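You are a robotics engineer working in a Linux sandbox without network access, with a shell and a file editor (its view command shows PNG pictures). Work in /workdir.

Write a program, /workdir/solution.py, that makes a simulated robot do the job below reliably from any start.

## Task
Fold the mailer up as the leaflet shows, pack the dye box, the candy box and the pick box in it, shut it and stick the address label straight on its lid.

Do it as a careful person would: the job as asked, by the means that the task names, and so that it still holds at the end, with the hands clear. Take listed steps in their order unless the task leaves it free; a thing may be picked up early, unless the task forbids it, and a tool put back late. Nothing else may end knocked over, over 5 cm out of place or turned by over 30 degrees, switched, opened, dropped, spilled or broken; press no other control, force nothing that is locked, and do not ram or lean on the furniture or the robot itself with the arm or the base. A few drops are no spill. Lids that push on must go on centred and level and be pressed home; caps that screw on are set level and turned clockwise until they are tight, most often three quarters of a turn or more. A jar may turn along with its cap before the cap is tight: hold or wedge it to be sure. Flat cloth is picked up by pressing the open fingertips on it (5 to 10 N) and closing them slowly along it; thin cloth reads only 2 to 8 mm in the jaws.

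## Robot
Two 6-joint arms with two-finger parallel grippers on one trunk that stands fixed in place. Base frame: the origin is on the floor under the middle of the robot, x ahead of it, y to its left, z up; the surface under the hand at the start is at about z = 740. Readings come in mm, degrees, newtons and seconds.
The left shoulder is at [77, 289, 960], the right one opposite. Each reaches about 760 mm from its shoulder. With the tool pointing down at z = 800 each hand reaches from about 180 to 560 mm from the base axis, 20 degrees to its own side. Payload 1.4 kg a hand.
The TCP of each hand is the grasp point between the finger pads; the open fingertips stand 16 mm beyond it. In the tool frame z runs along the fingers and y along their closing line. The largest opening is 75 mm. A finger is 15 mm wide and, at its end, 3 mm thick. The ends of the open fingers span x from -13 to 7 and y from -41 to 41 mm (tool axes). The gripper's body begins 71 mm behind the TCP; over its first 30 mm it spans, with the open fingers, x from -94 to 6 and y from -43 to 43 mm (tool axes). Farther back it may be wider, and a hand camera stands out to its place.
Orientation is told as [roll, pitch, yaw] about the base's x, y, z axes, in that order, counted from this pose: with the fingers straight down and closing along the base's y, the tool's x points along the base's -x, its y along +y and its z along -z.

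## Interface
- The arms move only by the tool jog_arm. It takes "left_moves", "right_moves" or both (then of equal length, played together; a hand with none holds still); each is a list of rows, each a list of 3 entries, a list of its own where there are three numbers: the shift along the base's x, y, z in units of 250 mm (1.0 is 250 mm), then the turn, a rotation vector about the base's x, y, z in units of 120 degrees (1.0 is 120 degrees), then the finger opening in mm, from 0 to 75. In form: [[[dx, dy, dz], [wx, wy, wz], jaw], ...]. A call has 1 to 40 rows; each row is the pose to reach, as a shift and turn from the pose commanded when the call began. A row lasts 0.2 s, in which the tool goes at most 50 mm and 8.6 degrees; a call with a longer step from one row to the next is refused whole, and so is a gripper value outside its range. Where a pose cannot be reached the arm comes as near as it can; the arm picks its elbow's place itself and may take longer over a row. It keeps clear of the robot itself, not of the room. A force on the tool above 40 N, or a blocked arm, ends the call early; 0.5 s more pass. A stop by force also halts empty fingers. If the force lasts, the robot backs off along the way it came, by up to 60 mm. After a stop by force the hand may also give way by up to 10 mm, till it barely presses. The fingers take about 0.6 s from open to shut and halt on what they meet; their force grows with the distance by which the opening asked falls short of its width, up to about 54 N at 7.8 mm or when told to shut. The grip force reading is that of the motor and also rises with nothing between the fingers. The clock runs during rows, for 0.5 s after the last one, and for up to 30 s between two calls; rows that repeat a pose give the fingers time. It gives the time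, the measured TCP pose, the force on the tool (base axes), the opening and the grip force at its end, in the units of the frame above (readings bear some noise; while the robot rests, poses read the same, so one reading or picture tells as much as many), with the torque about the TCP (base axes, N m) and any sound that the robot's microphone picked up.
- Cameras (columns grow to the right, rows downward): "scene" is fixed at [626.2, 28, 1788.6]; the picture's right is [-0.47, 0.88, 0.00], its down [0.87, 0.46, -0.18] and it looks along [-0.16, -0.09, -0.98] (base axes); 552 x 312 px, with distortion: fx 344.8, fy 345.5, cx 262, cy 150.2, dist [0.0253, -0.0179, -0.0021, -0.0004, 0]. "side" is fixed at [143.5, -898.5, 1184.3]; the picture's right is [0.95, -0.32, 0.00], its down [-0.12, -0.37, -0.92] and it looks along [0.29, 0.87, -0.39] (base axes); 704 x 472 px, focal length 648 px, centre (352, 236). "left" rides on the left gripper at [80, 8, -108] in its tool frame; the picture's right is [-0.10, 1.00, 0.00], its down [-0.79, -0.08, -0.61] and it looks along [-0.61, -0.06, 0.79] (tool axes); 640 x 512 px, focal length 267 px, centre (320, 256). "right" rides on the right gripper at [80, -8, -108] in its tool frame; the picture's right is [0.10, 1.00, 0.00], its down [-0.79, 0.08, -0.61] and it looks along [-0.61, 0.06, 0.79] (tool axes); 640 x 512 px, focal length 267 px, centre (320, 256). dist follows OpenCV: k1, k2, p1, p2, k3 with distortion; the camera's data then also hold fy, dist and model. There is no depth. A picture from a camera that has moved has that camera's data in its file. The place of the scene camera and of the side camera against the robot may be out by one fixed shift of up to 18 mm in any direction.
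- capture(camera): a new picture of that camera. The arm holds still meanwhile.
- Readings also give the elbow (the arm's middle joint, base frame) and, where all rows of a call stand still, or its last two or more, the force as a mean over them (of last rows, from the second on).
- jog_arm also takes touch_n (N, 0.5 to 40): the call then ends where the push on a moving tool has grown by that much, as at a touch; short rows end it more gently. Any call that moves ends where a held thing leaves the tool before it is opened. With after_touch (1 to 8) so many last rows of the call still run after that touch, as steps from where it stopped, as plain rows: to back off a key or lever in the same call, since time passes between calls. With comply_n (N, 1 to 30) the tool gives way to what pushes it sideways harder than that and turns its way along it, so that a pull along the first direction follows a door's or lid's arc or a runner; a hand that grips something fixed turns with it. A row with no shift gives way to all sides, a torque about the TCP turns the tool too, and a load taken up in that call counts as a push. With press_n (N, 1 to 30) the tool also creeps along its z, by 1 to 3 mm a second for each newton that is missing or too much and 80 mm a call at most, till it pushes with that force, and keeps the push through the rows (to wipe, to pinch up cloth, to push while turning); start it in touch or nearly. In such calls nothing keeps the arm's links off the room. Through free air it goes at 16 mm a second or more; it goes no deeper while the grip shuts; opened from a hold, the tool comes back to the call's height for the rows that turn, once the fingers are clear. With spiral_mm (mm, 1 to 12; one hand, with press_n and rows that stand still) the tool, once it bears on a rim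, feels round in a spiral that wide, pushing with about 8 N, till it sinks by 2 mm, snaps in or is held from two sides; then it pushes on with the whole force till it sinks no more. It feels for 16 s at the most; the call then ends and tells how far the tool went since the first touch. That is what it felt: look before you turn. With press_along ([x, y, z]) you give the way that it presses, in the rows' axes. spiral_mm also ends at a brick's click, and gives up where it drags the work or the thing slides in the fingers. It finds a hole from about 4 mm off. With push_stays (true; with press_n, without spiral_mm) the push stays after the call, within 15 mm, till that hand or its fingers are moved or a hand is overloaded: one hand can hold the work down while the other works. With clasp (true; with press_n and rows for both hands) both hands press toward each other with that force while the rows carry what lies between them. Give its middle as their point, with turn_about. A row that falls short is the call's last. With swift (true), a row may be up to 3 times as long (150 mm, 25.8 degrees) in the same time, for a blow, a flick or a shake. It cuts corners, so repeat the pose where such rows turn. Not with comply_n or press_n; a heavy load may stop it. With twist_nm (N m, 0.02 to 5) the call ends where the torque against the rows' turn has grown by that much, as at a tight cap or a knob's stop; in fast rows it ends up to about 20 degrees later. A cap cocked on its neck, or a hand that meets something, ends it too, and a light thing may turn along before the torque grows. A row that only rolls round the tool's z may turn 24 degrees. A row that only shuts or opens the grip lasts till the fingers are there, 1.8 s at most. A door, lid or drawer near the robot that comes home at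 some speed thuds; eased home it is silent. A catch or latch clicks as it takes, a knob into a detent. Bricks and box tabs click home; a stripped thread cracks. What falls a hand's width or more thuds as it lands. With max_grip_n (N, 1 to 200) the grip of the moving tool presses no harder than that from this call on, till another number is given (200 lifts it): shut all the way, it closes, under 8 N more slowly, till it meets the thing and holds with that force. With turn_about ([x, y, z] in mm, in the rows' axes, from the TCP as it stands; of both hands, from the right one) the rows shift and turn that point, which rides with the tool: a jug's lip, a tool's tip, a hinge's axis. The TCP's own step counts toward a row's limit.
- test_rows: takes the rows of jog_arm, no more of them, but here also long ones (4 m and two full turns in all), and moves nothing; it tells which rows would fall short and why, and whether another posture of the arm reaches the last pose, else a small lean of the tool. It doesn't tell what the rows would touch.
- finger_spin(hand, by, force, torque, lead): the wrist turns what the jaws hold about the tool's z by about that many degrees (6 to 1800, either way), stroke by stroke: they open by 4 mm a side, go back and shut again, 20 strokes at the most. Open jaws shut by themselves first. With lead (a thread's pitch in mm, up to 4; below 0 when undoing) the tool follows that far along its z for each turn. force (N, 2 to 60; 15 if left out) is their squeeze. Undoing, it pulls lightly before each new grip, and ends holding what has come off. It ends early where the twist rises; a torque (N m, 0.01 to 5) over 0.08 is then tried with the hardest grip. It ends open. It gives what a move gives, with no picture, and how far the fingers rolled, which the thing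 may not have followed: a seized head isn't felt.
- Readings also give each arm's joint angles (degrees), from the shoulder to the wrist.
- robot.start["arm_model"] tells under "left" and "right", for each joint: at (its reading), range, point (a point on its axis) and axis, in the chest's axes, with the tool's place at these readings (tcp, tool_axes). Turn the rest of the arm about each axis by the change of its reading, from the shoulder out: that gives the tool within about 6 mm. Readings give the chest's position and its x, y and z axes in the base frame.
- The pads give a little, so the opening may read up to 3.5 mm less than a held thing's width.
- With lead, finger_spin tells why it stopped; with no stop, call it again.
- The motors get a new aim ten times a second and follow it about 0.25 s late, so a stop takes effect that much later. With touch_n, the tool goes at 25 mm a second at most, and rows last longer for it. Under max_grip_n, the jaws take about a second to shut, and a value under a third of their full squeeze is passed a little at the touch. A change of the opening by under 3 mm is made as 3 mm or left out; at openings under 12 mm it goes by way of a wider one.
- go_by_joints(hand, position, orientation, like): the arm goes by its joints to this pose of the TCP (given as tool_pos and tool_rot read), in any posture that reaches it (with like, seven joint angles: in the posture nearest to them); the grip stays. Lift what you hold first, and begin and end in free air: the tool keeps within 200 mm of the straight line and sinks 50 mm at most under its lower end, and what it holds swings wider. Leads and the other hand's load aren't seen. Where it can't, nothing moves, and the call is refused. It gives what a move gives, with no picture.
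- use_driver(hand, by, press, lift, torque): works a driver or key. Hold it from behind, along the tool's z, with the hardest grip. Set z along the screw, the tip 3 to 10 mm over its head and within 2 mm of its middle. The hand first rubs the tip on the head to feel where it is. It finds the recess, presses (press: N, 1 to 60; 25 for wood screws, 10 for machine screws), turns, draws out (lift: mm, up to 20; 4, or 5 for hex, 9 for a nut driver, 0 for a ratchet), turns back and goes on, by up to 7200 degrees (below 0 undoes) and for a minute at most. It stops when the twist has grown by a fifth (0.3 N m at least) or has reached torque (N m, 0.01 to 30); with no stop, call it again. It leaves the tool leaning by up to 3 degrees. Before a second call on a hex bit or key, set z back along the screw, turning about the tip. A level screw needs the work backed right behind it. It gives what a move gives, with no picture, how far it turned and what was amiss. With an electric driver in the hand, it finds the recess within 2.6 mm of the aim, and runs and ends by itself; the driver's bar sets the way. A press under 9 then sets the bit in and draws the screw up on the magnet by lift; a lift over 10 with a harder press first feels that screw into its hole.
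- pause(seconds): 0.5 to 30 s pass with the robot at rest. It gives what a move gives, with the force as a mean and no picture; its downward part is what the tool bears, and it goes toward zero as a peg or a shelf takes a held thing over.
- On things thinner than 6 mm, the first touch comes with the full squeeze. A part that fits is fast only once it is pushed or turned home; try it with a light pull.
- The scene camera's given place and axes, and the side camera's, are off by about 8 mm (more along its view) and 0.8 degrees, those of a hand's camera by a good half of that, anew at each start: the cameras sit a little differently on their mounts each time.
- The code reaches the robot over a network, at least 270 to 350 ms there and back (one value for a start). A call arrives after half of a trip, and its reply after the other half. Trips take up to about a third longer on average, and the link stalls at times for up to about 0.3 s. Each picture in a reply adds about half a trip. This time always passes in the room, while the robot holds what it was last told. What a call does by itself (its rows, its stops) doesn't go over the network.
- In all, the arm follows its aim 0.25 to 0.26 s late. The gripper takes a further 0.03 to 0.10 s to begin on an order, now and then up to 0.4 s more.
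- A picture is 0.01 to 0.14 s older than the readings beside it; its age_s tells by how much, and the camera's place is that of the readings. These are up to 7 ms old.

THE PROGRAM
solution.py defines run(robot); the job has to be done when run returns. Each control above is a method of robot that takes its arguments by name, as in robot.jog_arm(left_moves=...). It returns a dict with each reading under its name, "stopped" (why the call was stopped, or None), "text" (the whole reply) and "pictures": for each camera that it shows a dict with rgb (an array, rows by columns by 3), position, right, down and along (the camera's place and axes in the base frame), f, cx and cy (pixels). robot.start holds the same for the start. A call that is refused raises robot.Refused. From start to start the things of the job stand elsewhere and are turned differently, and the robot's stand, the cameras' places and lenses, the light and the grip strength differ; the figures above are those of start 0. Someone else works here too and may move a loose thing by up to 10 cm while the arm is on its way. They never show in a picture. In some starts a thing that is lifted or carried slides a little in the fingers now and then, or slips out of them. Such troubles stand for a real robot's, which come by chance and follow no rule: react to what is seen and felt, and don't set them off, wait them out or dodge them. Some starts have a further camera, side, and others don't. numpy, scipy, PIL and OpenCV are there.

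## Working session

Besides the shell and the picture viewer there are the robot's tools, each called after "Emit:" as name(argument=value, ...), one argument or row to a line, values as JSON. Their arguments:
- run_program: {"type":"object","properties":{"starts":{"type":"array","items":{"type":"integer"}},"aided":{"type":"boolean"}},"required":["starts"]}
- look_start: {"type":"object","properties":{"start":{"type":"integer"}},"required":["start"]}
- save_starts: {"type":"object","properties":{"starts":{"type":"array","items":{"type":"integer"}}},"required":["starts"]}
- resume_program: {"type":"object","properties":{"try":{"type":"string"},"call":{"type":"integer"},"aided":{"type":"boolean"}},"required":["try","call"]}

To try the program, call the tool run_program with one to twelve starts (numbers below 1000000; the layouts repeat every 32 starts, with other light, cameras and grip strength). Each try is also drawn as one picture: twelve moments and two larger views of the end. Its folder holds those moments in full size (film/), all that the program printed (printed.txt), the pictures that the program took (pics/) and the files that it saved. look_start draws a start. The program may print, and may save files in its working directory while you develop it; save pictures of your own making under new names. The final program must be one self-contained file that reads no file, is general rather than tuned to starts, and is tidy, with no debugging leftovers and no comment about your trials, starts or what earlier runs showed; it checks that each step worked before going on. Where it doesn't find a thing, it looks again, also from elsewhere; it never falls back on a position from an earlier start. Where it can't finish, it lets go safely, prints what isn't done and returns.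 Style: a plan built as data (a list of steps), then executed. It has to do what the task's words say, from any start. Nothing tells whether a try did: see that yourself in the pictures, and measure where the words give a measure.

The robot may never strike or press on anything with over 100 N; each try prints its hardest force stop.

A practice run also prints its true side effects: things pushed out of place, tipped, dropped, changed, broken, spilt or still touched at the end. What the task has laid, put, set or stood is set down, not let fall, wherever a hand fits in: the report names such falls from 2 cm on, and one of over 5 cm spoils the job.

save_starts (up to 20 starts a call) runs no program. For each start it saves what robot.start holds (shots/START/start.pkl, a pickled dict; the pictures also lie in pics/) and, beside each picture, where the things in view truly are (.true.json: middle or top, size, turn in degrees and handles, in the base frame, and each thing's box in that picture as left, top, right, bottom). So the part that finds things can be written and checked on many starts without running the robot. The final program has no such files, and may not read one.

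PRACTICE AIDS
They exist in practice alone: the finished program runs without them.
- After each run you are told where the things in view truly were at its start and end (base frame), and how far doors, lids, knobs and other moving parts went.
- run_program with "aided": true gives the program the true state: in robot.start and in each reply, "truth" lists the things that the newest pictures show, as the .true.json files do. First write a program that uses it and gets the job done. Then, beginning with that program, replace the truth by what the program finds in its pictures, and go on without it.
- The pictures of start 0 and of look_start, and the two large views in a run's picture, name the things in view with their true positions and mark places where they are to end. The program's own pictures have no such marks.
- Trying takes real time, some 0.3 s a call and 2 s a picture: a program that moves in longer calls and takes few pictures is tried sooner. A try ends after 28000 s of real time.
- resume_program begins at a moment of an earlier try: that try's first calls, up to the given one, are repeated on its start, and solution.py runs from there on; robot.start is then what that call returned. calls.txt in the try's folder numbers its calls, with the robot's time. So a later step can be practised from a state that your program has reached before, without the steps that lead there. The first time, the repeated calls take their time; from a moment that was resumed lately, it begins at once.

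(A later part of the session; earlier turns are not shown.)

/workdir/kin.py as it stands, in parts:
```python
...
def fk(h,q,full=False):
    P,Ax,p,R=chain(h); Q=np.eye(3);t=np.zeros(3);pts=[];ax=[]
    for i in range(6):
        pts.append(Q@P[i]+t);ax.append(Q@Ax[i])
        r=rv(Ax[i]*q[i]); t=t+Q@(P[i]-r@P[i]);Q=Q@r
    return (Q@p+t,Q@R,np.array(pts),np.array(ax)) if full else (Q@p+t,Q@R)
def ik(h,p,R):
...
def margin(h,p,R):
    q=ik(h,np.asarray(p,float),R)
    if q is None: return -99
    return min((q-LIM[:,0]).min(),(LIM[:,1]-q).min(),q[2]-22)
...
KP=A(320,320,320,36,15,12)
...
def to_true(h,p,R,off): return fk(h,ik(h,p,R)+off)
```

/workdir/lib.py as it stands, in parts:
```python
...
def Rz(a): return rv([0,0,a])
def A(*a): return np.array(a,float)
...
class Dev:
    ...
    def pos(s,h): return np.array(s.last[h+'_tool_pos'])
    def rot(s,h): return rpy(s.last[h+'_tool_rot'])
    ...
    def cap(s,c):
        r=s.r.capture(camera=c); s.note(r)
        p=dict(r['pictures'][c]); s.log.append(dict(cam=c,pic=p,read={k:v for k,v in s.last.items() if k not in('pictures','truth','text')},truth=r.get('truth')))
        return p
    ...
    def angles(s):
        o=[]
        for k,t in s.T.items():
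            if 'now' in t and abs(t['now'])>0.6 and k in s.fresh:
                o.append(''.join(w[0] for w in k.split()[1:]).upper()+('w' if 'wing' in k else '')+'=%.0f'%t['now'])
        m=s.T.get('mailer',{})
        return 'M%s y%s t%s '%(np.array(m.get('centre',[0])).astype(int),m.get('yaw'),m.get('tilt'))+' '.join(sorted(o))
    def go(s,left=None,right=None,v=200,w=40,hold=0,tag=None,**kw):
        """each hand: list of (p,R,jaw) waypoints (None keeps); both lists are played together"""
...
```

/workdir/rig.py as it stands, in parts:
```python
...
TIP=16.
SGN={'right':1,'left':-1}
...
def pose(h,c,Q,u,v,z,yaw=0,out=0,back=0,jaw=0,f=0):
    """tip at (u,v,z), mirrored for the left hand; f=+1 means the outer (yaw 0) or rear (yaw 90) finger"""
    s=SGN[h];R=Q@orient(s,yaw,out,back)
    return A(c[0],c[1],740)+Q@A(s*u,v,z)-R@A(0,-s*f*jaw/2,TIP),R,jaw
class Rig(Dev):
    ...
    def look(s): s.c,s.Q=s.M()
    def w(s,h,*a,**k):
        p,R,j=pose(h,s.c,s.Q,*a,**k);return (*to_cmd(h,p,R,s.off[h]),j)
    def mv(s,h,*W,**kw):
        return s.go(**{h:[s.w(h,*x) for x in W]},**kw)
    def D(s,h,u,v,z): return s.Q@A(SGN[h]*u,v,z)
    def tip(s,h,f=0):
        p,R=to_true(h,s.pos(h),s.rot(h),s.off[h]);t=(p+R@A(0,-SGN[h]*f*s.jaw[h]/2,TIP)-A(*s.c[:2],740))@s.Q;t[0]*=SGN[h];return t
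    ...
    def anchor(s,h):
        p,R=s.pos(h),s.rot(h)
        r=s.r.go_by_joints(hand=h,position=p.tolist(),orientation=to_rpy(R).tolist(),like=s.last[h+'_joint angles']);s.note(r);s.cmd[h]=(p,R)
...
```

```bash
cd /workdir; cat kin.py chk.py geo.py vis.py; cat solution.py
```

```text
from lib import *
SIDE={'left':1,'right':-1}
LIM=np.array([[-148,173],[-88,118],[2,175],[-88,88],[2,178],[-118,118]],float)
def chain(h):
    s=SIDE[h]
    P=np.array([[60,300*s,960],[80,300*s,960],[80,300*s,1224],[20,300*s,1469],[20,300*s,1543],[20,300*s,1543]],float)
    Ax=np.array([[0,0,-s],[0,1,0],[0,1,0],[0,1,0],[-s,0,0],[0,1,0]],float)
    return P,Ax,A(64,133.7*s,1543),np.array([[1,0,0],[0,0,-s],[0,s,0]],float)
def fk(h,q,full=False):
    P,Ax,p,R=chain(h); Q=np.eye(3);t=np.zeros(3);pts=[];ax=[]
    for i in range(6):
        pts.append(Q@P[i]+t);ax.append(Q@Ax[i])
        r=rv(Ax[i]*q[i]); t=t+Q@(P[i]-r@P[i]);Q=Q@r
    return (Q@p+t,Q@R,np.array(pts),np.array(ax)) if full else (Q@p+t,Q@R)
def ik(h,p,R):
    s=SIDE[h];W=p-166.3*R[:,2]-44*R[:,0]-A(60,300*s,960)
    az=np.arctan2(W[1],W[0]);e=A(np.cos(az),np.sin(az),0);n=A(-e[1],e[0],0)
    z=R[:,2];q5=np.degrees(np.arccos(np.clip(-s*z@n,-1,1)))
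    pitch=np.arctan2(z@e,z[2])%(2*np.pi)
    r=W@e-20-74*np.sin(pitch);u=W[2]-74*np.cos(pitch);D=np.hypot(r,u);L1,L2=264,np.hypot(60,245)
    c=(D*D-L1*L1-L2*L2)/(2*L1*L2)
    if abs(c)>1: return None
    b=np.arccos(c);q2=np.arctan2(r,u)-np.arctan2(L2*np.sin(b),L1+L2*np.cos(b));q3=b+np.arctan2(60,245)
    x0=e*np.cos(pitch)-A(0,0,np.sin(pitch))
    q6=-s*np.degrees(np.arctan2(np.cross(x0,R[:,0])@z,x0@R[:,0]))
    return A(-s*np.degrees(az),np.degrees(q2),np.degrees(q3),np.degrees(pitch-q2-q3),q5,q6)
def margin(h,p,R):
    q=ik(h,np.asarray(p,float),R)
    if q is None: return -99
    return min((q-LIM[:,0]).min(),(LIM[:,1]-q).min(),q[2]-22)
def joints(r,h): return np.delete(np.array(r[h+'_joint angles']),2)
if __name__=='__main__':
    for s in (0,7,13):
        d=pickle.load(open(f'shots/{s}/start.pkl','rb'))
        for h in HANDS:
            q=joints(d,h);p,R=fk(h,q);print(p-d[h+'_tool_pos'],to_rpy(R)-d[h+'_tool_rot'],ik(h,p,R)-q)
    for pitch in (30,15,0,-15,-30,-45,-60,-75,-90):
        for z in (756,830,900):
            ok=[r for r in range(0,900,10) if margin('right',A(60+r,-300,z),rpy([0,pitch,0]))>2]
            print(pitch,z,(ok[0],ok[-1]) if ok else None,end=' | ')
        print()
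KP=A(320,320,320,36,15,12)
OFF28={'left':A(-0.15,1.14,-1.06,0.82,0.91,0.31),'right':A(-0.41,1.,-0.91,1.01,0.31,0.78)}
def to_cmd(h,p,R,off):
    q=ik(h,p,R)
    if q is None: print('unreachable',h,p);return p,R
    return fk(h,q-off)
def to_true(h,p,R,off): return fk(h,ik(h,p,R)+off)
from geo import *
from rig import pose
def P(h,c,*a,Q=Rz(-90)): return pose(h,c,Q,*a)
def parts(h,c,*a,Q=Rz(-90)):
    p,R,j=pose(h,c,Q,*a);return arm_parts(h,p,R,j)
def chk(c,L=None,R=None,ang={},lim=6,Q=Rz(-90),skip=()):
    c=A(c[0],c[1],741.4);o=[];M=mailer_parts(c,Q,ang);M={k:v for k,v in M.items() if k not in skip};G={}
    for h,a in(('left',L),('right',R)):
        if a is None: continue
        p,Rr,j=pose(h,c,Q,*a);G[h]=arm_parts(h,p,Rr,j)
        o.append('%s m%d %s %s'%(h[0],margin(h,p,Rr),clear(G[h],M,lim),clear({k:v for k,v in G[h].items() if k not in('upper',)},robot_parts(),25,2) or ''))
    if len(G)==2:o.append('gap %s'%clear(G['left'],G['right'],200,1))
    return ' | '.join(o)
"""offline clearance checker and drawing (development only)"""
from vis import *
from scipy.spatial import ConvexHull
import itertools
def box(x,y,z): return np.array(list(itertools.product(x,y,z)),float)
SEC=[(16,-5.5,2),(-6,-29,5.5),(-28,-56,14),(-44,-94,23),(-55,-94,24.5)]
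def grip_parts(jaw):
    o={}
    for s in(1,-1):
        for i,(a,b) in enumerate(zip(SEC,SEC[1:])):
            o['f%d%+d'%(i,s)]=np.vstack([box((x,6.5),(s*jaw/2,s*(jaw/2+t)),(z,)) for z,x,t in(a,b)])
    o['body']=box((-94,7),(-43,43),(-53,-81))
    c=np.radians(np.arange(0,360,45))
    o['motor']=np.array([(-44+30*np.cos(a),30*np.sin(a),z) for a in c for z in(-81,-205)])
    o['stick']=box((-15,80),(-6,6),(-119,-131));o['cam']=box((76,108),(-20,20),(-106,-140))
    return o
def capsule(a,b,r):
    d=(b-a)/np.linalg.norm(b-a);e=np.cross(d,[.3,.5,.8]);e/=np.linalg.norm(e);f=np.cross(d,e)
    c=np.radians(np.arange(0,360,45))
    return np.array([p+r*(np.cos(t)*e+np.sin(t)*f) for t in c for p in(a,b)]+[a-d*r*.7,b+d*r*.7])
def arm_parts(h,p,R,jaw):
    o={k:v@R.T+p for k,v in grip_parts(jaw).items()};q=ik(h,p,R)
    if q is not None:
        _,_,P,Ax=fk(h,q,True)
        o['upper']=capsule(P[1],P[2],48);o['fore']=capsule(P[2],P[3],38);o['wrist']=capsule(P[3],P[4],38)
    return o
def mailer_parts(c,Q,ang):
    o={}
    for k,(R,t) in frames(ang).items():
        o[k]=(np.array([(*a,z) for a in PANELS[k][3] for z in(-1.4,1.4)])@R.T+t)@Q.T+c
    return o
def gap(a,b):
    """distance between convex point sets, negative when they overlap"""
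    ca,cb=a.mean(0),b.mean(0);far=np.linalg.norm(ca-cb)-np.linalg.norm(a-ca,axis=1).max()-np.linalg.norm(b-cb,axis=1).max()
    if far>110: return far
    E=ConvexHull((a[:,None]-b[None]).reshape(-1,3),qhull_options='QJ').equations
    return E[:,3].max()
def clear(Aa,Bb,lim=10,n=4):
    o=sorted((round(gap(a,b)),k,l) for k,a in Aa.items() for l,b in Bb.items())
    seen=set();r=[]
    for g,k,l in o:
        if g<lim and l not in seen: seen.add(l);r.append('%s/%s %d'%(k,l,g))
    return r[:n]
def view(groups,c,az,el,s=1.,size=(460,420),z0=60):
    im=np.full((size[1],size[0],3),235,np.uint8)
    al=A(np.cos(np.radians(el))*np.cos(np.radians(az)),np.cos(np.radians(el))*np.sin(np.radians(az)),-np.sin(np.radians(el)))
    r=A(np.sin(np.radians(az)),-np.cos(np.radians(az)),0);dn=np.cross(al,r);zb=np.full(size[::-1],1e9)
    Y,X=np.mgrid[:size[1],:size[0]]
    for col,parts in groups:
        for k,P in parts.items():
            W=(P-c-A(0,0,z0))@np.array([r,dn,al]).T*s+A(size[0]/2,size[1]/2,0);H=ConvexHull(W,qhull_options='QJ')
            for tri,e in zip(H.simplices,H.equations):
                if e[2]>-.02: continue
                m=np.zeros(size[::-1],np.uint8);cv2.fillConvexPoly(m,W[tri,:2].round().astype(np.int32),1)
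                i=np.nonzero(m);z=-(e[0]*i[1]+e[1]*i[0]+e[3])/e[2];ok=z<zb[i];i=(i[0][ok],i[1][ok]);zb[i]=z[ok]
                im[i]=np.array(col)*(.6+.4*abs(e[:3]@A(.35,.55,.75)))
    return im
def robot_parts():
    o={'slab':box((-200,166),(-450,450),(795,855))}
    for s in(1,-1): o['col%+d'%s]=capsule(A(60,300*s,860),A(70,300*s,960),50)
    return o
from rect import *
from scipy.ndimage import map_coordinates
def mirror(p): return [(-u,v) for u,v in p[::-1]]
def sym(p): return p+mirror(p)
def flipv(p): return [(u,-v) for u,v in p[::-1]]
EAR=[(100,61.5),(149.5,61.5),(153.5,65.5),(153.5,110.5),(129,124),(100,126.5)]
WING=[(92.5,131.5),(104.6,133.6),(114.7,138.6),(124.8,146.1),(134.9,156.2),(152.8,180.8),(152.8,214.5),(92.5,236.3)]
# name: parent, hinge point, hinge axis, outline (anticlockwise)
PANELS={'base':(None,(0,0),(1,0),sym([(103.3,-59),(103.3,59)])),
 'front':('base',(0,-59),(-1,0),[(0,-118.2),(7.3,-121.2),(10.3,-128.5),(100,-128.5),(100,-59),(-100,-59),(-100,-128.5),(-10.3,-128.5),(-7.3,-121.2)]),
 'back':('base',(0,59),(1,0),sym([(100,59),(100,129.2)])),
 'lid':('back',(0,129.2),(1,0),sym([(92.5,129.2),(92.5,243.6)])),
 'flap':('lid',(0,243.6),(1,0),sym([(88.7,243.6),(88.7,287),(86,296),(79,303.5),(70,306.6)]))}
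for s,n in((1,'R'),(-1,'L')):
    f=(lambda p:p) if s>0 else mirror
    for k,par,u,poly in(('outer','base',103.3,[(103.3,-59.2),(173.3,-59.2),(173.3,59.2),(103.3,59.2)]),('top','outer'+n,173.3,[(173.3,-56),(180.1,-55.7),(180.1,55.7),(173.3,56)]),
        ('inner','top'+n,180.1,[(180.1,-55.7),(247.3,-53),(247.3,53),(180.1,55.7)]),('bear','back',100,EAR),('fear','front',100,flipv(EAR)),('wing','lid',92.5,WING)):
        PANELS[k+n]=(par,(s*u,0),(0,-s),f(poly))
TRUE={'front':'front wall','back':'back wall','lid':'lid','flap':'tuck flap'}
for n,w in(('R','right'),('L','left')):
    for k,t in(('outer','outer wall'),('top','wall top'),('inner','inner wall'),('bear','back ear'),('fear','front ear'),('wing','lid wing')): TRUE[k+n]=w+' '+t
def frames(ang):
    F={}
    for k,(par,h,a,_) in PANELS.items():
        if par is None: F[k]=(np.eye(3),np.zeros(3));continue
        R,t=F[par];h=A(*h,0);r=rv(A(*a,0)*ang.get(k,0.));F[k]=(R@r,t+R@(h-r@h))
    return F
def inside(poly,P):
    poly=np.asarray(poly);a=poly;b=np.roll(poly,-1,0);x=P[:,0,None];y=P[:,1,None]
    with np.errstate(all='ignore'):
        return (((a[:,1]>y)!=(b[:,1]>y))&(x<(b[:,0]-a[:,0])*(y-a[:,1])/(b[:,1]-a[:,1])+a[:,0])).sum(1)%2==1
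def edge_samples(step=5):
    S={}
    for k,(_,_,_,poly) in PANELS.items():
        p=np.array(poly,float);o=[]
        for a,b in zip(p,np.roll(p,-1,0)):
            L=np.linalg.norm(b-a);n=max(1,int(L/step));t=(b-a)/L
            for i in range(n): o.append([*(a+(b-a)*(i+.5)/n),*t])
        S[k]=np.array(o)
    return S
SAMPLES=edge_samples()
def covered(F,eye,X,skip=None):
    """is there card on the ray from eye through X (mailer frame)"""
    hit=np.zeros(len(X),bool);D=X-eye
    for k,(R,t) in F.items():
        e=(eye-t)@R;d=D@R
        with np.errstate(all='ignore'): s=-e[2]/d[:,2]
        hit|=(s>0)&inside(PANELS[k][3],e[:2]+s[:,None]*d[:,:2])
    return hit
def redness(rgb):
    f=rgb.astype(np.float32);return f[...,0]-1.7*f[...,1]
def moved(p,x,pivot):
    """camera p after a turn x[3:] (degrees) about pivot and a shift x[:3]"""
    r=rv(x[3:]);q=dict(p);q['position']=pivot+r@(p['position']-pivot)+x[:3]
    for k in('right','down','along'): q[k]=r@p[k]
    return q
def silhouette(p,c,Q,ang,gap=4):
    F=frames(ang);eye=(p['position']-c)@Q;X=[];T=[];N=[];K=[];Lc=[]
    for k,(R,t) in F.items():
        s=SAMPLES[k];z=np.zeros((len(s),1));x=np.hstack([s[:,:2],z]);tg=np.hstack([s[:,2:],z])@R.T;w=x@R.T+t
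        n=np.cross(tg,w-eye);n/=np.linalg.norm(n,axis=1)[:,None]
        n*=np.sign((n*(np.hstack([s[:,3:],-s[:,2:3],z])@R.T)).sum(1))[:,None]
        x[:,2]=1.4*np.sign(n@R[:,2])
        X.append(x@R.T+t);T.append(tg);N.append(n);K+=[k]*len(s);Lc.append(x)
    X,T,N,Lc=map(np.vstack,(X,T,N,Lc));K=np.array(K)
    ok=~covered(F,eye,X+N*1.)&~covered(F,eye,X+N*gap)&((X@Q.T+c-p['position'])@p['along']>40)
    return X[ok],N[ok],K[ok],Lc[ok]
def search(p,red,Xw,Nw,reach):
    a=project(p,Xw);n=project(p,Xw+Nw)-a;sc=np.linalg.norm(n,axis=1);n/=sc[:,None]
    ts=np.arange(-reach-3,reach+3.01,.5);pts=a[:,None]+n[:,None]*ts[None,:,None]
    v=map_coordinates(red,[pts[...,1],pts[...,0]],order=1,cval=np.nan)
    g=map_coordinates(p['rgb'][...,1],[pts[...,1],pts[...,0]],order=1,output=np.float32)
    r=v+1.7*g
    i=np.arange(6,len(ts)-7)
    good=(v[:,i]>0)&(v[:,i+1]<=0)&(v[:,i-5]>.12*r[:,i-5]+4)&(v[:,i+6]<-.1*r[:,i+6]-4)&(r[:,i+6]>.5*r[:,i-5])
    cost=np.where(good,np.abs(ts[i]),1e9);j=cost.argmin(1);k=np.arange(len(a));ok=cost[k,j]<1e8;j=i[j]
    with np.errstate(all='ignore'): t=ts[j]+.5*v[k,j]/(v[k,j]-v[k,j+1])
    return ok,a+n*t[:,None],n
def fit_camera(p,c,Q,ang={},reaches=(25,14,8,4,3,2),prior=(15,15,15,5,5,5)):
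    red=cv2.GaussianBlur(redness(p['rgb']),(0,0),.7);x=np.zeros(6);pv=p['position'];W=np.diag(1/np.array(prior,float)**2)
    for reach in reaches:
        q=moved(p,x,pv);X,N,K,_=silhouette(q,c,Q,ang);Xw=X@Q.T+c
        ok,m,n=search(q,red,Xw,N@Q.T,reach);Xw,m,n=Xw[ok],m[ok],n[ok]
        res=lambda x:((project(moved(p,x,pv),Xw)-m)*n).sum(1)
        for it in range(4):
            r=res(x);J=np.array([(res(x+e*.01)-r)/.01 for e in np.eye(6)]).T
            s=max(.6,reach/4);w=1/(1+(r/s)**2)/s**2/4
            H=J.T@(J*w[:,None]);x=x-np.linalg.solve(H+W,J.T@(w*r)+W@x)
    return moved(p,x,pv),x,H,res(x),m
def draw(p,c,Q,ang={},im=None,col=(255,255,0),s=1):
    im=cv2.resize(p['rgb'][...,::-1],None,fx=s,fy=s,interpolation=cv2.INTER_CUBIC) if im is None else im
    for k,(R,t) in frames(ang).items():
        P=np.array([[*a,1.4] for a in PANELS[k][3]])@R.T+t;W=P@Q.T+c
        if ((W-p['position'])@p['along']).min()>10: cv2.polylines(im,[(((project(p,W)+.5)*s-.5)*16).astype(np.int32)],True,col,1,cv2.LINE_AA,4)
    return im
if __name__=='__main__':
    L=pickle.load(open('runs/006_start28/log.pkl','rb'));c,Q=A(398,-48,741.4),Rz(-91);O=[]
    for l in L:
        p=l['pic'];t0=time.time();q,x,H,r,m=fit_camera(p,c,Q);h=l['cam']
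        s=''
        if h in HANDS:
            t=np.array(l['read'][h+'_tool_pos'])+16*rpy(l['read'][h+'_tool_rot'])[:,2];s=p['position']+rv(x[3:])@(t-p['position'])+x[:3]-t
            O.append((h,l['read'],p,q,x,H))
        print(h,x,len(r),'%.2f'%np.median(abs(r)),'tip',s,joints(l['read'],h).round() if h in HANDS else '')
    print(time.time()-t0);pickle.dump(O,open('v/fits.pkl','wb'))
import sys; sys.path.insert(0,'/workdir')
from ops import *
def run(robot):
    d=Rig(robot);d.cap('side');d.look();h='right';d.anchor(h);d.anchor('left')
    d.mv(h,(165,-60,110))
    d.hold('left',62,-10,0,0,0,70,n=26);d.cap('side');d.look();d.say('hold','left')
    ear_lift(d,h,-1);d.cap('side');d.look()
    p=ear_raise(d,h,-1,65);d.cap('side')
    d.mv(h,(*p[:6],50),hold=3,max_grip_n=200);d.say('open',h);d.up(h,60);d.say('up',h);d.cap('side')
```

```bash
cd /workdir; ls v pics runs | head -150; cat rect.py calfit.py montage.py tops.py; ls runs/040_start28 runs/040_start28/pics; cat shots/28/pics/000_scene.true.json | head -c 3000
```

```text
pics:

runs:
003_start3
004_start3
005_start0
006_start28
007_start7
008_start28
009_start28
010_start28
011_start28
012_start28
013_start28
014_start28
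015_start28
016_start28
017_start28
018_start28
019_start28
020_start28
021_start28
022_start28
023_start28
024_start28
025_start28
026_start28
027_start28
028_start28
029_start28
030_start28
031_start28
032_start28
033_start28
034_start28
035_start28
036_start28
037_start28
038_start28
039_start28
040_start28

v:
blank.png
fits.pkl
l.png
m.png
m1.png
m2.png
from kin import *
import cv2
def camR(p): return np.array([p['right'],p['down'],p['along']],float)
def project(p,X):
    c=(np.asarray(X,float)-p['position'])@camR(p).T
    x=c[...,0]/c[...,2];y=c[...,1]/c[...,2]
    if 'dist' in p:
        k1,k2,p1,p2,k3=p['dist'][:5];r=x*x+y*y;g=1+r*(k1+r*(k2+r*k3))
        x,y=x*g+2*p1*x*y+p2*(r+2*x*x),y*g+p1*(r+2*y*y)+2*p2*x*y
    return np.stack([p['f']*x+p['cx'],p.get('fy',p['f'])*y+p['cy']],-1)
def rectify(p,c,Q,u=(-280,280),v=(-160,340),s=1.,z=743):
    U,V=np.meshgrid(np.arange(u[0],u[1],1/s),np.arange(v[1],v[0],-1/s))
    X=np.stack([U,V,0*U],-1)@Q.T+[c[0],c[1],z]
    m=project(p,X).astype(np.float32)
    m[((X-p['position'])@p['along'])<=0]=-9
    return cv2.remap(p['rgb'][...,::-1],m[...,0],m[...,1],cv2.INTER_CUBIC)
if __name__=='__main__':
    from montage import montage
    L=pickle.load(open('runs/006_start28/log.pkl','rb'))
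    ims=[rectify(l['pic'],A(398,-48,741),Rz(-91),s=.55) for l in L[:24]]
    montage(ims,6,'v/m.png')
from vis import *
from scipy.optimize import least_squares
O=pickle.load(open('v/fits.pkl','rb'))
def gtorque(h,q):
    p,R,P,Ax=fk(h,q,True)
    ms=[(1.2,(P[1]+P[2])/2,2),(1.0,(P[2]+P[3])/2,3),(.45,(P[3]+P[4])/2,4),(.4,P[4],5),(.7,P[4]+80*R[:,2],6)]
    return np.array([sum(np.cross(c-P[i],A(0,0,-9.81*m))@Ax[i] for m,c,n in ms if i<n)/1000 for i in range(6)])
for h in HANDS:
  D=[o for o in O if o[0]==h][:9]
  for mode in(0,1,2):
    def res(z,show=False):
        out=[z[:3]/8,z[3:6]/.5,z[6:12]/2,z[12:15]/.3]
        for _,rd,p,q,x,H in D:
            t=np.array(rd[h+'_tool_pos']);R=rpy(rd[h+'_tool_rot']);q0=ik(h,t,R)
            dq=z[6:12]*(mode>0)
            if mode>1: dq=dq+np.r_[0,z[12:15],0,0]*gtorque(h,q0)
            t1,R1=fk(h,q0+dq)
            pos=t1+R1@(R.T@(p['position']-t)+z[:3]);Rc=R1@rv(z[3:6])@R.T
            e=np.r_[pos-p['position'],logR(Rc)]-x
            C=np.linalg.inv(H)+np.diag([.5,.5,.5,.1,.1,.1])**2
            out.append(np.linalg.cholesky(np.linalg.inv(C)).T@e)
            if show: print('    ',e,np.sqrt(np.diag(C)))
        return np.concatenate(out)
    r=least_squares(res,np.zeros(15));np.set_printoptions(precision=2)
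    print(h,mode,'%.1f'%r.cost,r.x[:3],r.x[3:6],r.x[6:12],r.x[12:]);np.set_printoptions(precision=1)
  res(r.x,True)
import sys,cv2,numpy as np
def montage(files,cols,out,scale=1.0,labels=None):
    ims=[cv2.imread(f) if isinstance(f,str) else f for f in files]
    ims=[cv2.resize(i,None,fx=scale,fy=scale,interpolation=cv2.INTER_AREA if scale<1 else cv2.INTER_CUBIC) for i in ims]
    h=max(i.shape[0] for i in ims);w=max(i.shape[1] for i in ims)
    rows=(len(ims)+cols-1)//cols
    M=np.zeros((rows*h,cols*w,3),np.uint8)
    for k,i in enumerate(ims):
        r,c=divmod(k,cols);M[r*h:r*h+i.shape[0],c*w:c*w+i.shape[1]]=i
        l=labels[k] if labels else (files[k][-28:] if isinstance(files[k],str) else str(k))
        cv2.putText(M,l,(c*w+4,r*h+14),0,0.45,(0,255,255),1)
    cv2.imwrite(out,M)
if __name__=='__main__':
    montage(sys.argv[4:],int(sys.argv[2]),sys.argv[1],float(sys.argv[3]))
from vis import *
from montage import montage
import sys
ims=[]
S=range(int(sys.argv[1]),int(sys.argv[2]))
for s in S:
    d=pickle.load(open(f'shots/{s}/start.pkl','rb'));p=d['pictures']['scene']
    T={}
    for c in('scene','side','left','right'):
        f=f'shots/{s}/pics/000_{c}.true.json'
        if os.path.exists(f):
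            for t in json.load(open(f))['things']: T[t['name']]=t
    k=.36
    im=rectify(p,A(0,0,0),Rz(-90),u=(-520,620),v=(100,900),s=k,z=742)
    px=lambda X:(int((-X[1]+520)*k),int((900-X[0])*k))
    m=T['mailer'];c=A(*m['centre']);Q=Rz(m['yaw'])
    for n,(_,_,_,poly) in PANELS.items(): cv2.polylines(im,[np.array([px(c+Q@A(*a,0)) for a in poly])],True,(0,255,255),1)
    for n,sz in(('dye box',(85,52)),('candy box',(80,50)),('pick box',(90,45)),('address label',(95,95))):
        if n in T:
            t=T[n];cv2.polylines(im,[np.array([px(A(*t['centre'])+Rz(t['yaw'])@A(a*sz[0]/2,b*sz[1]/2,0)) for a,b in((1,1),(1,-1),(-1,-1),(-1,1))])],True,(255,255,0),1)
    cv2.drawMarker(im,px((400,0)),(255,255,255),cv2.MARKER_CROSS,12)
    ims.append(im)
montage(ims,4,'v/m.png',labels=[str(s) for s in S])
runs/040_start28:
calls.txt
film
film.png
pics
printed.txt
solution.py

runs/040_start28/pics:
039_side.json
039_side.png
040_side.json
040_side.png
048_side.json
048_side.png
061_side.json
061_side.png
066_side.json
066_side.png
070_side.json
070_side.png
{"time_s": 0.0, "things": [{"name": "mailer", "centre": [398.0, -48.0, 741.0], "size": [206.0, 118.0, 3.0], "yaw": -91.0, "tilt": 0, "foot_top_z": [740.0, 743.0], "box": [206, 136, 264, 173]}, {"name": "dye box", "centre": [297.0, 176.0, 748.0], "size": [85.0, 52.0, 16.0], "yaw": -103.0, "tilt": 0, "foot_top_z": [740.0, 756.0], "box": [163, 181, 189, 197]}, {"name": "mailer inside", "top": [402.0, -48.0, 743.0], "size": [162.0, 91.0], "yaw": -91.0}, {"name": "candy box", "centre": [419.0, 259.0, 748.0], "size": [80.0, 50.0, 16.0], "yaw": -114.0, "tilt": 0, "foot_top_z": [740.0, 756.0]}, {"name": "pick box", "centre": [312.0, -389.0, 748.0], "size": [90.0, 45.0, 16.0], "yaw": 175.0, "tilt": 0, "foot_top_z": [740.0, 756.0], "box":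 [323, 154, 337, 179]}, {"name": "address label", "centre": [557.0, -285.0, 815.0], "size": [95.0, 95.0, 0.0], "yaw": -121.0, "tilt": 0, "foot_top_z": [814.0, 816.0], "box": [278, 82, 312, 117]}, {"name": "mailer left front ear", "centre": [308.0, 79.0, 741.0], "handles": [[312.0, 100.0, 741.0]], "moves": "turns", "axis": [1.0, -0.02, 0.0], "pivot": [305.0, 53.0, 741.0], "now": -0.0, "shut_open": [90.0, 0.0], "box": [194, 173, 210, 191]}, {"name": "mailer right front ear", "centre": [303.0, -173.0, 741.0], "handles": [[307.0, -194.0, 741.0]], "moves": "turns", "axis": [-1.0, 0.02, 0.0], "pivot": [302.0, -147.0, 741.0], "now": -0.0, "shut_open": [90.0, 0.0], "box": [263, 167, 279, 186]}, {"name": "mailer right outer wall", "centre": [396.0, -187.0, 741.0], "moves": "turns", "axis": [-1.0, 0.02, 0.0], "pivot": [396.0, -152.0, 741.0], "now": -0.0, "shut_open": [90.0, 0.0], "box": [263, 142, 282, 167]}, {"name": "mailer right wall top", "centre": [395.0, -225.0, 741.0], "moves": "turns", "axis": [-1.0, 0.02, 0.0], "pivot": [395.0, -222.0, 741.0], "now": 0.0, "shut_open": [90.0, 0.0]}, {"name": "mailer left wall top", "centre": [401.0, 128.0, 741.0], "moves": "turns", "axis": [1.0, -0.02, 0.0], "pivot": [401.0, 125.0, 741.0], "now": 0.0, "shut_open": [90.0, 0.0]}, {"name": "mailer left outer wall", "centre": [400.0, 90.0, 741.0], "moves": "turns", "axis": [1.0, -0.02, 0.0], "pivot": [400.0, 55.0, 741.0], "now": -0.0, "shut_open": [90.0, 0.0], "box": [186, 141, 207, 174]}, {"name": "mailer right inner wall", "centre": [395.0, -263.0, 741.0], "handles": [[394.0, -290.0, 741.0]], "moves": "turns", "axis": [-1.0, 0.02, 0.0], "pivot": [395.0, -228.0, 741.0], "now": 0.0, "shut_open": [90.0, 0.0]}, {"name": "mailer left inner wall", "centre": [402.0, 166.0, 741.0], "handles": [[402.0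, 193.0, 741.0]], "moves": "turns", "axis": [1.0, -0.02, 0.0], "pivot": [401.0, 132.0, 741.0], "now": 0.0, "shut_open": [90.0, 0.0], "box": [180, 143, 184, 174]}, {"name": "mailer right back ear", "centre": [489.0, -176.0, 741.0], "handles": [[484.0, -197.0, 741.0]], "moves": "turns", "axis": [-1.0, 0.02, 0.0], "pivot": [491.0, -150.0, 741.0], "now": 0.0, "shut_open": [90.0, 0.0]}, {"name": "mailer front wall", "centre": [304.0, -47.0, 741.0], "moves": "tu
```

View /workdir/start0/pics/000_side.png

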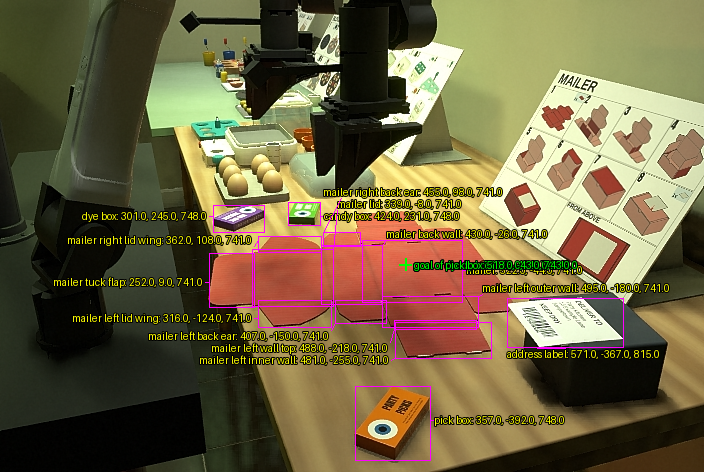

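```bash
cd /workdir; cat >> kin.py <<'E'
def to_cmd_f(h,p,R,off,F,at):
    """command that brings the tool to p,R while it pushes with F (N) at the point at"""
    q=ik(h,p,R)
    if q is None: print('unreachable',h,p);return p,R
    _,_,P,Ax=fk(h,q,True);tau=(np.cross((at-P)/1000,F)*Ax).sum(1)
    return fk(h,q-off+np.degrees(tau/KP))
def est_force(h,pc,Rc,p,R,at):
    """force that the tool exerts at a point, from how far the joints trail the command"""
    q=ik(h,p,R);tau=np.radians(ik(h,pc,Rc)-q)*KP;_,_,P,Ax=fk(h,q,True);J=np.cross(Ax,(at-P)/1000);w=1/A(1,1,1,.15,.1,.1)
    return np.linalg.lstsq(J*w[:,None],tau*w,rcond=None)[0]
E
cat >> rig.py <<'E'
    def wf(s,h,a,F,fp=0):
        """waypoint with a push F (mailer frame, mirrored) at finger fp"""
        p,R,j=pose(h,s.c,s.Q,*a);at=p+R@A(0,-SGN[h]*fp*j/2,TIP)
        return (*to_cmd_f(h,p,R,s.off[h],s.D(h,*F),at),j)
    def ang(s,h):
        p,R=to_true(h,s.pos(h),s.rot(h),s.off[h]);z=R[:,2]@s.Q
        return A(np.degrees(np.arctan2(-z[0]*SGN[h],-z[2])),np.degrees(np.arctan2(z[1],-z[2])))
    def push(s,h,f=0):
        p,R=s.pos(h),s.rot(h);F=est_force(h,*s.cmd[h],p,R,p+R@A(0,-SGN[h]*f*s.last[h+'_opening']/2,TIP))@s.Q;F[0]*=SGN[h];return F
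    def say2(s,tag,h):
        j=s.jaw[h];s.jaw[h]=s.last[h+'_opening']
        print(tag,'tips',s.tip(h,-1),s.tip(h,1),'lean',s.ang(h).round(),'P',s.push(h).round(),'j%.1f g%.0f'%(s.last[h+'_opening'],s.last[h+'_gripper_force']),s.angles());s.jaw[h]=j
E
cat > solution.py <<'E'
import sys; sys.path.insert(0,'/workdir')
from ops import *
def run(robot):
    d=Rig(robot);d.cap('side');d.look();h='right';d.anchor(h);d.anchor('left')
    u=45
    d.mv(h,(u,-138,80,90,0,6,75,-1),(u,-138,12,90,0,6,75,-1),hold=1)
    d.mv(h,(u,-138,-3,90,0,6,75,-1),v=30,hold=1);d.say2('landed',h)
    d.mv(h,(u,-120,-2,90,0,6,75,-1),v=25,hold=2);d.say2('edge',h);d.cap('side');d.look()
    v0=d.tip(h,-1)[1]+75
    def W(a,N,j=75):
        p,R,_=d.wf(h,(u,v0,2.8,90,0,-a,75,1),(0,0,-N),1);return p,R,j
    d.go(right=[W(0,5),W(2,22)],v=30,hold=2);d.say2('pressed',h)
    d.go(right=W(2,22,60),hold=4,max_grip_n=10);d.say2('squeezed',h);d.cap('side')
    for a in(10,20,30,40,50):
        d.go(right=[W(a-5,22,60),W(a,22,60)],w=15,hold=1);d.say2('turn %d'%a,h)
    d.cap('side')
E
```

```text
(no output)
```

Emit:
resume_program(
  try="036_start28",
  call=28,
  aided=true,
)

```text
start 28: the program crashed; ended at 70 s after 12 calls; force stops 0; side effects: pk box back is still touched; picture: runs/041_start28/film.png
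truly, at the start (base frame, mm): mailer middle [398.0, -48.0, 741.0], turned -91.0 degrees; dye box middle [297.0, 176.0, 748.0], turned -103.0 degrees; mailer inside top [402.0, -48.0, 743.0], turned -91.0 degrees; candy box middle [419.0, 259.0, 748.0], turned -114.0 degrees; pick box middle [312.0, -389.0, 748.0], turned 175.0 degrees; address label middle [557.0, -285.0, 815.0], turned -121.0 degrees; mailer left front ear middle [308.0, 79.0, 741.0], turned to -0.0 degrees (shut 90.0, open 0.0); mailer right front ear middle [303.0, -173.0, 741.0], turned to -0.0 degrees (shut 90.0, open 0.0); mailer right outer wall middle [396.0, -187.0, 741.0], turned to -0.0 degrees (shut 90.0, open 0.0); mailer right wall top middle [395.0, -225.0, 741.0], turned to 0.0 degrees (shut 90.0, open 0.0); mailer left wall top middle [401.0, 128.0, 741.0], turned to 0.0 degrees (shut 90.0, open 0.0); mailer left outer wall middle [400.0, 90.0, 741.0], turned to -0.0 degrees (shut 90.0, open 0.0); mailer right inner wall middle [395.0, -263.0, 741.0], turned to 0.0 degrees (shut 90.0, open 0.0); mailer left inner wall middle [402.0, 166.0, 741.0], turned to 0.0 degrees (shut 90.0, open 0.0); mailer right back ear middle [489.0, -176.0, 741.0], turned to 0.0 degrees (shut 90.0, open 0.0); mailer front wall middle [304.0, -47.0, 741.0], turned to 0.0 degrees (shut 90.0, open 0.0)
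truly, at the end (base frame, mm): mailer middle [412.0, -1.0, 742.0], turned -91.0 degrees; dye box middle [284.0, 262.0, 748.0], turned -90.0 degrees; mailer inside top [416.0, -1.0, 743.0], turned -91.0 degrees; candy box middle [512.0, 267.0, 748.0], turned -1.0 degrees; pick box middle [312.0, -389.0, 748.0], turned 175.0 degrees; address label middle [557.0, -285.0, 815.0], turned -121.0 degrees; mailer back wall middle [507.0, -3.0, 741.0], turned to 0.0 degrees (shut 90.0, open 0.0); mailer right back ear middle [503.0, -129.0, 742.0], turned to 0.1 degrees (shut 90.0, open 0.0); mailer right outer wall middle [410.0, -139.0, 742.0], turned to 0.0 degrees (shut 90.0, open 0.0); mailer right wall top middle [410.0, -178.0, 742.0], turned to 0.0 degrees (shut 90.0, open 0.0); mailer front wall middle [319.0, 0.0, 742.0], turned to 0.0 degrees (shut 90.0, open 0.0); mailer right front ear middle [318.0, -126.0, 742.0], turned to 0.0 degrees (shut 90.0, open 0.0); mailer lid middle [599.0, -4.0, 741.0], turned to -0.0 degrees (shut 90.0, open 0.0); mailer right lid wing middle [597.0, -122.0, 742.0], turned to 0.0 degrees (shut 90.0, open 0.0); mailer right inner wall middle [409.0, -216.0, 742.0], turned to 0.0 degrees (shut 90.0, open 0.0); mailer left outer wall middle [415.0, 137.0, 742.0], turned to 0.0 degrees (shut 90.0, open 0.0)
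truly, parts that move: mailer left front ear turns from 90 (shut) to 0 (open) degrees: -0 at the start, -0 to -0 on the way, -0 at the end; mailer right front ear turns from 90 (shut) to 0 (open) degrees: -0 at the start, -0 to -0 on the way, 0 at the end; mailer right outer wall turns from 90 (shut) to 0 (open) degrees: -0 at the start, -0 to -0 on the way, 0 at the end; mailer right wall top turns from 90 (shut) to 0 (open) degrees: 0 at the start, 0 to 0 on the way, 0 at the end; mailer left wall top turns from 90 (shut) to 0 (open) degrees: 0 at the start, 0 to 0 on the way, 0 at the end; mailer left outer wall turns from 90 (shut) to 0 (open) degrees: -0 at the start, -0 to -0 on the way, 0 at the end; mailer right inner wall turns from 90 (shut) to 0 (open) degrees: 0 at the start, 0 to 0 on the way, 0 at the end; mailer left inner wall turns from 90 (shut) to 0 (open) degrees: 0 at the start, 0 to 0 on the way, 0 at the end
row 1: the arm would meet the other arm; short by 6.0 mm and 4.0 degrees)']
landed tips [-22.6  13.8  23.7] [52.2 20.8 25.1] lean [-1. -0.] P [-0.  2. -1.] j75.1 g0 M[392  -4 741] y-92.0 t0 
   ! None ['right hand out of reach, approached as far as the arm can: row 1 (row 1: the arm would meet the other arm; short by 5.0 mm and 4.0 degrees)']
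edge tips [-22.7  13.8  23.8] [52.1 20.8 25.2] lean [-1. -0.] P [-0.  2. -1.] j75.1 g0 M[392  -4 741] y-92.0 t0 
   ! None ['right hand out of reach, approached as far as the arm can: row 2 (row 2: the arm would meet the other arm; short by 5.0 mm and 8.0 degrees)']
pressed tips [-22.8  14.9  25.5] [50.7 30.4 26.4] lean [-1.  1.] P [ 2. -1.  1.] j75.1 g0 M[392  -4 741] y-92.0 t0 
squeezed tips [50.8 -2.8  5.6] [55.6 55.9 -1.9] lean [-1. -7.] P [ -4.   5. -23.] j59.4 g0 M[392  -4 742] y-92.0 t0 
turn 10 tips [50.7 -1.2 14.3] [55.8 55.9 -1.3] lean [ -1. -15.] P [ -5.   6. -19.] j59.4 g0 M[392  -4 742] y-92.0 t0 
unreachable right [447.1 -51.  768. ]
unreachable right [449.5 -51.  770.7]
   ! None ['right hand out of reach, approached as far as the arm can: row 3 (row 3: joint 4 at its end (1 is at the shoulder); short by 4.0 mm and 3.0 degrees)']
Traceback (most recent call last):
  File "solution.py", line 15, in run
    d.go(right=[W(a-5,22,60),W(a,22,60)],w=15,hold=1);d.say2('turn %d'%a,h)
                                                      ~~~~~~^^^^^^^^^^^^^^^
  File "/workdir/rig.py", line 51, in say2
    print(tag,'tips',s.tip(h,-1),s.tip(h,1),'lean',s.ang(h).round(),'P',s.push(h).round(),'j%.1f g%.0f'%(s.last[h+'_opening'],s.last[h+'_gripper_force']),s.angles());s.jaw[h]=j
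                                                                        ~~~~~~^^^
  File "/workdir/rig.py", line 48, in push
    p,R=s.pos(h),s.rot(h);F=est_force(h,*s.cmd[h],p,R,p+R@A(0,-SGN[h]*f*s.last[h+'_opening']/2,TIP))@s.Q;F[0]*=SGN[h];return F
                            ~~~~~~~~~^^^^^^^^^^^^^^^^^^^^^^^^^^^^^^^^^^^^^^^^^^^^^^^^^^^^^^^^^^^^^^^
  File "/workdir/kin.py", line 57, in est_force
    q=ik(h,p,R);tau=np.radians(ik(h,pc,Rc)-q)*KP;_,_,P,Ax=fk(h,q,True);J=np.cross(Ax,(at-P)/1000);w=1/A(1,1,1,.15,.1,.1)
                               ~~~~~~~~~~~^~
TypeError: unsupported operand type(s) for -: 'NoneType' and 'float'
```

```bash
cd /workdir; python kin.py | tail -9; cat > v/t.py <<'E'
import sys; sys.path.insert(0,'/workdir')
from chk import *
for yaw in(-90,-110,-130):
  for xc,yc in((320,0),(350,0),(390,0),(350,-60),(390,-60),(390,-120)):
    o=[]
    for u in(45,90):
        ok=[a for a in range(0,91,5) if margin('right',*pose('right',(xc,yc),Rz(yaw),u,-54,3,90,0,-a,75,1)[:2])>2]
        o.append((u,ok[-1] if ok else None))
    print(yaw,xc,yc,o)
E
python v/t.py
```

```text
30 756 (0, 350) | 30 830 (0, 320) | 30 900 (0, 250) | 
15 756 (10, 420) | 15 830 (0, 400) | 15 900 (0, 350) | 
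0 756 (70, 480) | 0 830 (0, 470) | 0 900 (0, 440) | 
-15 756 (130, 550) | -15 830 (10, 540) | -15 900 (20, 520) | 
-30 756 (200, 610) | -30 830 (80, 600) | -30 900 (50, 580) | 
-45 756 (260, 670) | -45 830 (220, 660) | -45 900 (120, 650) | 
-60 756 (330, 710) | -60 830 (300, 710) | -60 900 (190, 710) | 
-75 756 (470, 740) | -75 830 (390, 750) | -75 900 (330, 750) | 
-90 756 (590, 740) | -90 830 (560, 760) | -90 900 (480, 770) | 
-90 320 0 [(45, 45), (90, 50)]
-90 350 0 [(45, 40), (90, 45)]
-90 390 0 [(45, 35), (90, 40)]
-90 350 -60 [(45, 45), (90, 45)]
-90 390 -60 [(45, 40), (90, 40)]
-90 390 -120 [(45, 40), (90, 45)]
-110 320 0 [(45, 55), (90, 60)]
-110 350 0 [(45, 50), (90, 55)]
-110 390 0 [(45, 45), (90, 50)]
-110 350 -60 [(45, 55), (90, 55)]
-110 390 -60 [(45, 45), (90, 50)]
-110 390 -120 [(45, 50), (90, 50)]
-130 320 0 [(45, 75), (90, 75)]
-130 350 0 [(45, 70), (90, 70)]
-130 390 0 [(45, 60), (90, 65)]
-130 350 -60 [(45, 65), (90, 70)]
-130 390 -60 [(45, 60), (90, 65)]
-130 390 -120 [(45, 60), (90, 65)]
```

```bash
cd /workdir; cat > solution.py <<'E'
import sys; sys.path.insert(0,'/workdir')
from ops import *
def run(robot):
    d=Rig(robot);d.cap('side');d.look();h='right';d.anchor(h);d.anchor('left')
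    d.mv('left',(230,0,150))
    u=80
    d.mv(h,(u,-138,80,90,0,6,75,-1),(u,-138,12,90,0,6,75,-1),hold=1)
    d.mv(h,(u,-138,-3,90,0,6,75,-1),v=30,hold=1);d.say2('landed',h)
    d.mv(h,(u,-120,-2,90,0,6,75,-1),v=25,hold=2);d.say2('edge',h);d.cap('side');d.look()
    v0=d.tip(h,-1)[1]+75
    def W(a,N,j=75):
        p,R,_=d.wf(h,(u,v0,2.8,90,0,-a,75,1),(0,0,-N),1);return p,R,j
    d.go(right=[W(-3,3),W(-2,20)],v=30,hold=2);d.say2('pressed',h)
    d.go(right=W(-2,20,60),hold=4,max_grip_n=10);d.say2('squeezed',h);d.cap('side')
    for a in(4,10,16,22,28):
        d.go(right=[W(a-3,20,60),W(a,20,60)],w=15,hold=1);d.say2('turn %d'%a,h)
    d.cap('side')
E
```

```text
(no output)
```

Emit:
resume_program(
  try="036_start28",
  call=28,
  aided=true,
)

```text
start 28: the program ran to its end; ended at 84 s after 17 calls; force stops 0; side effects: pk box front is still touched; picture: runs/042_start28/film.png
truly, at the start (base frame, mm): mailer middle [398.0, -48.0, 741.0], turned -91.0 degrees; dye box middle [297.0, 176.0, 748.0], turned -103.0 degrees; mailer inside top [402.0, -48.0, 743.0], turned -91.0 degrees; candy box middle [419.0, 259.0, 748.0], turned -114.0 degrees; pick box middle [312.0, -389.0, 748.0], turned 175.0 degrees; address label middle [557.0, -285.0, 815.0], turned -121.0 degrees; mailer left front ear middle [308.0, 79.0, 741.0], turned to -0.0 degrees (shut 90.0, open 0.0); mailer right front ear middle [303.0, -173.0, 741.0], turned to -0.0 degrees (shut 90.0, open 0.0); mailer right outer wall middle [396.0, -187.0, 741.0], turned to -0.0 degrees (shut 90.0, open 0.0); mailer right wall top middle [395.0, -225.0, 741.0], turned to 0.0 degrees (shut 90.0, open 0.0); mailer left wall top middle [401.0, 128.0, 741.0], turned to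 0.0 degrees (shut 90.0, open 0.0); mailer left outer wall middle [400.0, 90.0, 741.0], turned to -0.0 degrees (shut 90.0, open 0.0); mailer right inner wall middle [395.0, -263.0, 741.0], turned to 0.0 degrees (shut 90.0, open 0.0); mailer left inner wall middle [402.0, 166.0, 741.0], turned to 0.0 degrees (shut 90.0, open 0.0); mailer right back ear middle [489.0, -176.0, 741.0], turned to 0.0 degrees (shut 90.0, open 0.0); mailer front wall middle [304.0, -47.0, 741.0], turned to 0.0 degrees (shut 90.0, open 0.0)
truly, at the end (base frame, mm): mailer middle [391.0, -5.0, 741.0], turned -92.0 degrees; dye box middle [284.0, 262.0, 748.0], turned -90.0 degrees; mailer inside top [395.0, -5.0, 743.0], turned -92.0 degrees; candy box middle [512.0, 267.0, 748.0], turned -1.0 degrees; pick box middle [312.0, -389.0, 748.0], turned 175.0 degrees; address label middle [557.0, -285.0, 815.0], turned -121.0 degrees; mailer right front ear middle [298.0, -127.0, 758.0], turned to 0.1 degrees (shut 90.0, open 0.0); mailer front wall middle [302.0, -1.0, 759.0], turned to 29.5 degrees (shut 90.0, open 0.0); mailer right outer wall middle [386.0, -143.0, 742.0], turned to 0.3 degrees (shut 90.0, open 0.0); mailer right wall top middle [384.0, -181.0, 742.0], turned to -0.0 degrees (shut 90.0, open 0.0); mailer right inner wall middle [383.0, -219.0, 742.0], turned to -0.0 degrees (shut 90.0, open 0.0); mailer left inner wall middle [399.0, 210.0, 742.0], turned to -0.0 degrees (shut 90.0, open 0.0); mailer left wall top middle [398.0, 172.0, 742.0], turned to -0.0 degrees (shut 90.0, open 0.0); mailer right back ear middle [479.0, -134.0, 742.0], turned to 0.0 degrees (shut 90.0, open 0.0); mailer left outer wall middle [396.0, 134.0, 742.0], turned to -0.0 degrees (shut 90.0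, open 0.0); fresh egg middle [390.0, 356.0, 772.0], turned -90.0 degrees
truly, parts that move: mailer left front ear turns from 90 (shut) to 0 (open) degrees: -0 at the start, -0 to -0 on the way, -0 at the end; mailer right front ear turns from 90 (shut) to 0 (open) degrees: -0 at the start, -0 to 0.1 on the way, 0.1 at the end; mailer right outer wall turns from 90 (shut) to 0 (open) degrees: -0 at the start, -0 to 0.3 on the way, 0.3 at the end; mailer right wall top turns from 90 (shut) to 0 (open) degrees: 0 at the start, 0 to 0 on the way, -0 at the end; mailer left wall top turns from 90 (shut) to 0 (open) degrees: 0 at the start, 0 to 0 on the way, -0 at the end; mailer left outer wall turns from 90 (shut) to 0 (open) degrees: -0 at the start, -0 to -0 on the way, -0 at the end; mailer right inner wall turns from 90 (shut) to 0 (open) degrees: 0 at the start, 0 to 0 on the way, -0 at the end; mailer left inner wall turns from 90 (shut) to 0 (open) degrees: 0 at the start, 0 to 0 on the way, -0 at the end
landed tips [  81.  -141.1    0.7] [ 81.5 -66.7   7.6] lean [-0.  5.] P [ -0.   4. -11.] j74.8 g0 M[392  -4 741] y-92.0 t0 
edge tips [  82.9 -135.9    0.6] [ 84.3 -60.9   3.8] lean [-0.  2.] P [-1.  7. -9.] j75.1 g1 M[393  -5 742] y-92.0 t0 
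pressed tips [  81.1 -140.1   -0.4] [ 81.8 -65.3   1.4] lean [-0.  1.] P [ -1.  -2. -19.] j74.8 g0 M[393  -5 741] y-92.0 t0 
squeezed tips [  81.5 -133.5   -0.2] [ 81.9 -68.4   1.5] lean [-0.  2.] P [ -2.  -3. -19.] j65.2 g11 M[391  -4 742] y-92.0 t0 
turn 4 tips [  82.1 -132.7    6.1] [ 82.4 -67.8   1.7] lean [-0. -4.] P [ -1.  -3. -16.] j65.0 g10 M[391  -4 742] y-92.0 t0 FW=6
turn 10 tips [  82.6 -131.6   12.8] [ 82.8 -67.5   1.8] lean [ -1. -10.] P [ -2.  -3. -15.] j65.0 g10 M[391  -5 741] y-92.0 t0 FW=11
turn 16 tips [  83.2 -129.8   19.6] [ 83.3 -67.2   2.2] lean [ -1. -16.] P [ -2.  -3. -15.] j65.0 g11 M[391  -5 741] y-92.0 t0 FW=17
turn 22 tips [  83.9 -127.    26.6] [ 83.9 -66.7   2.4] lean [ -1. -22.] P [ -2.  -2. -15.] j65.0 g10 M[391  -5 741] y-92.0 t0 FW=24
turn 28 tips [  84.6 -123.9   32.7] [ 84.5 -66.4   2.3] lean [ -1. -28.] P [ -2.  -1. -14.] j65.0 g10 M[391  -5 741] y-92.0 t0 FW=29
```

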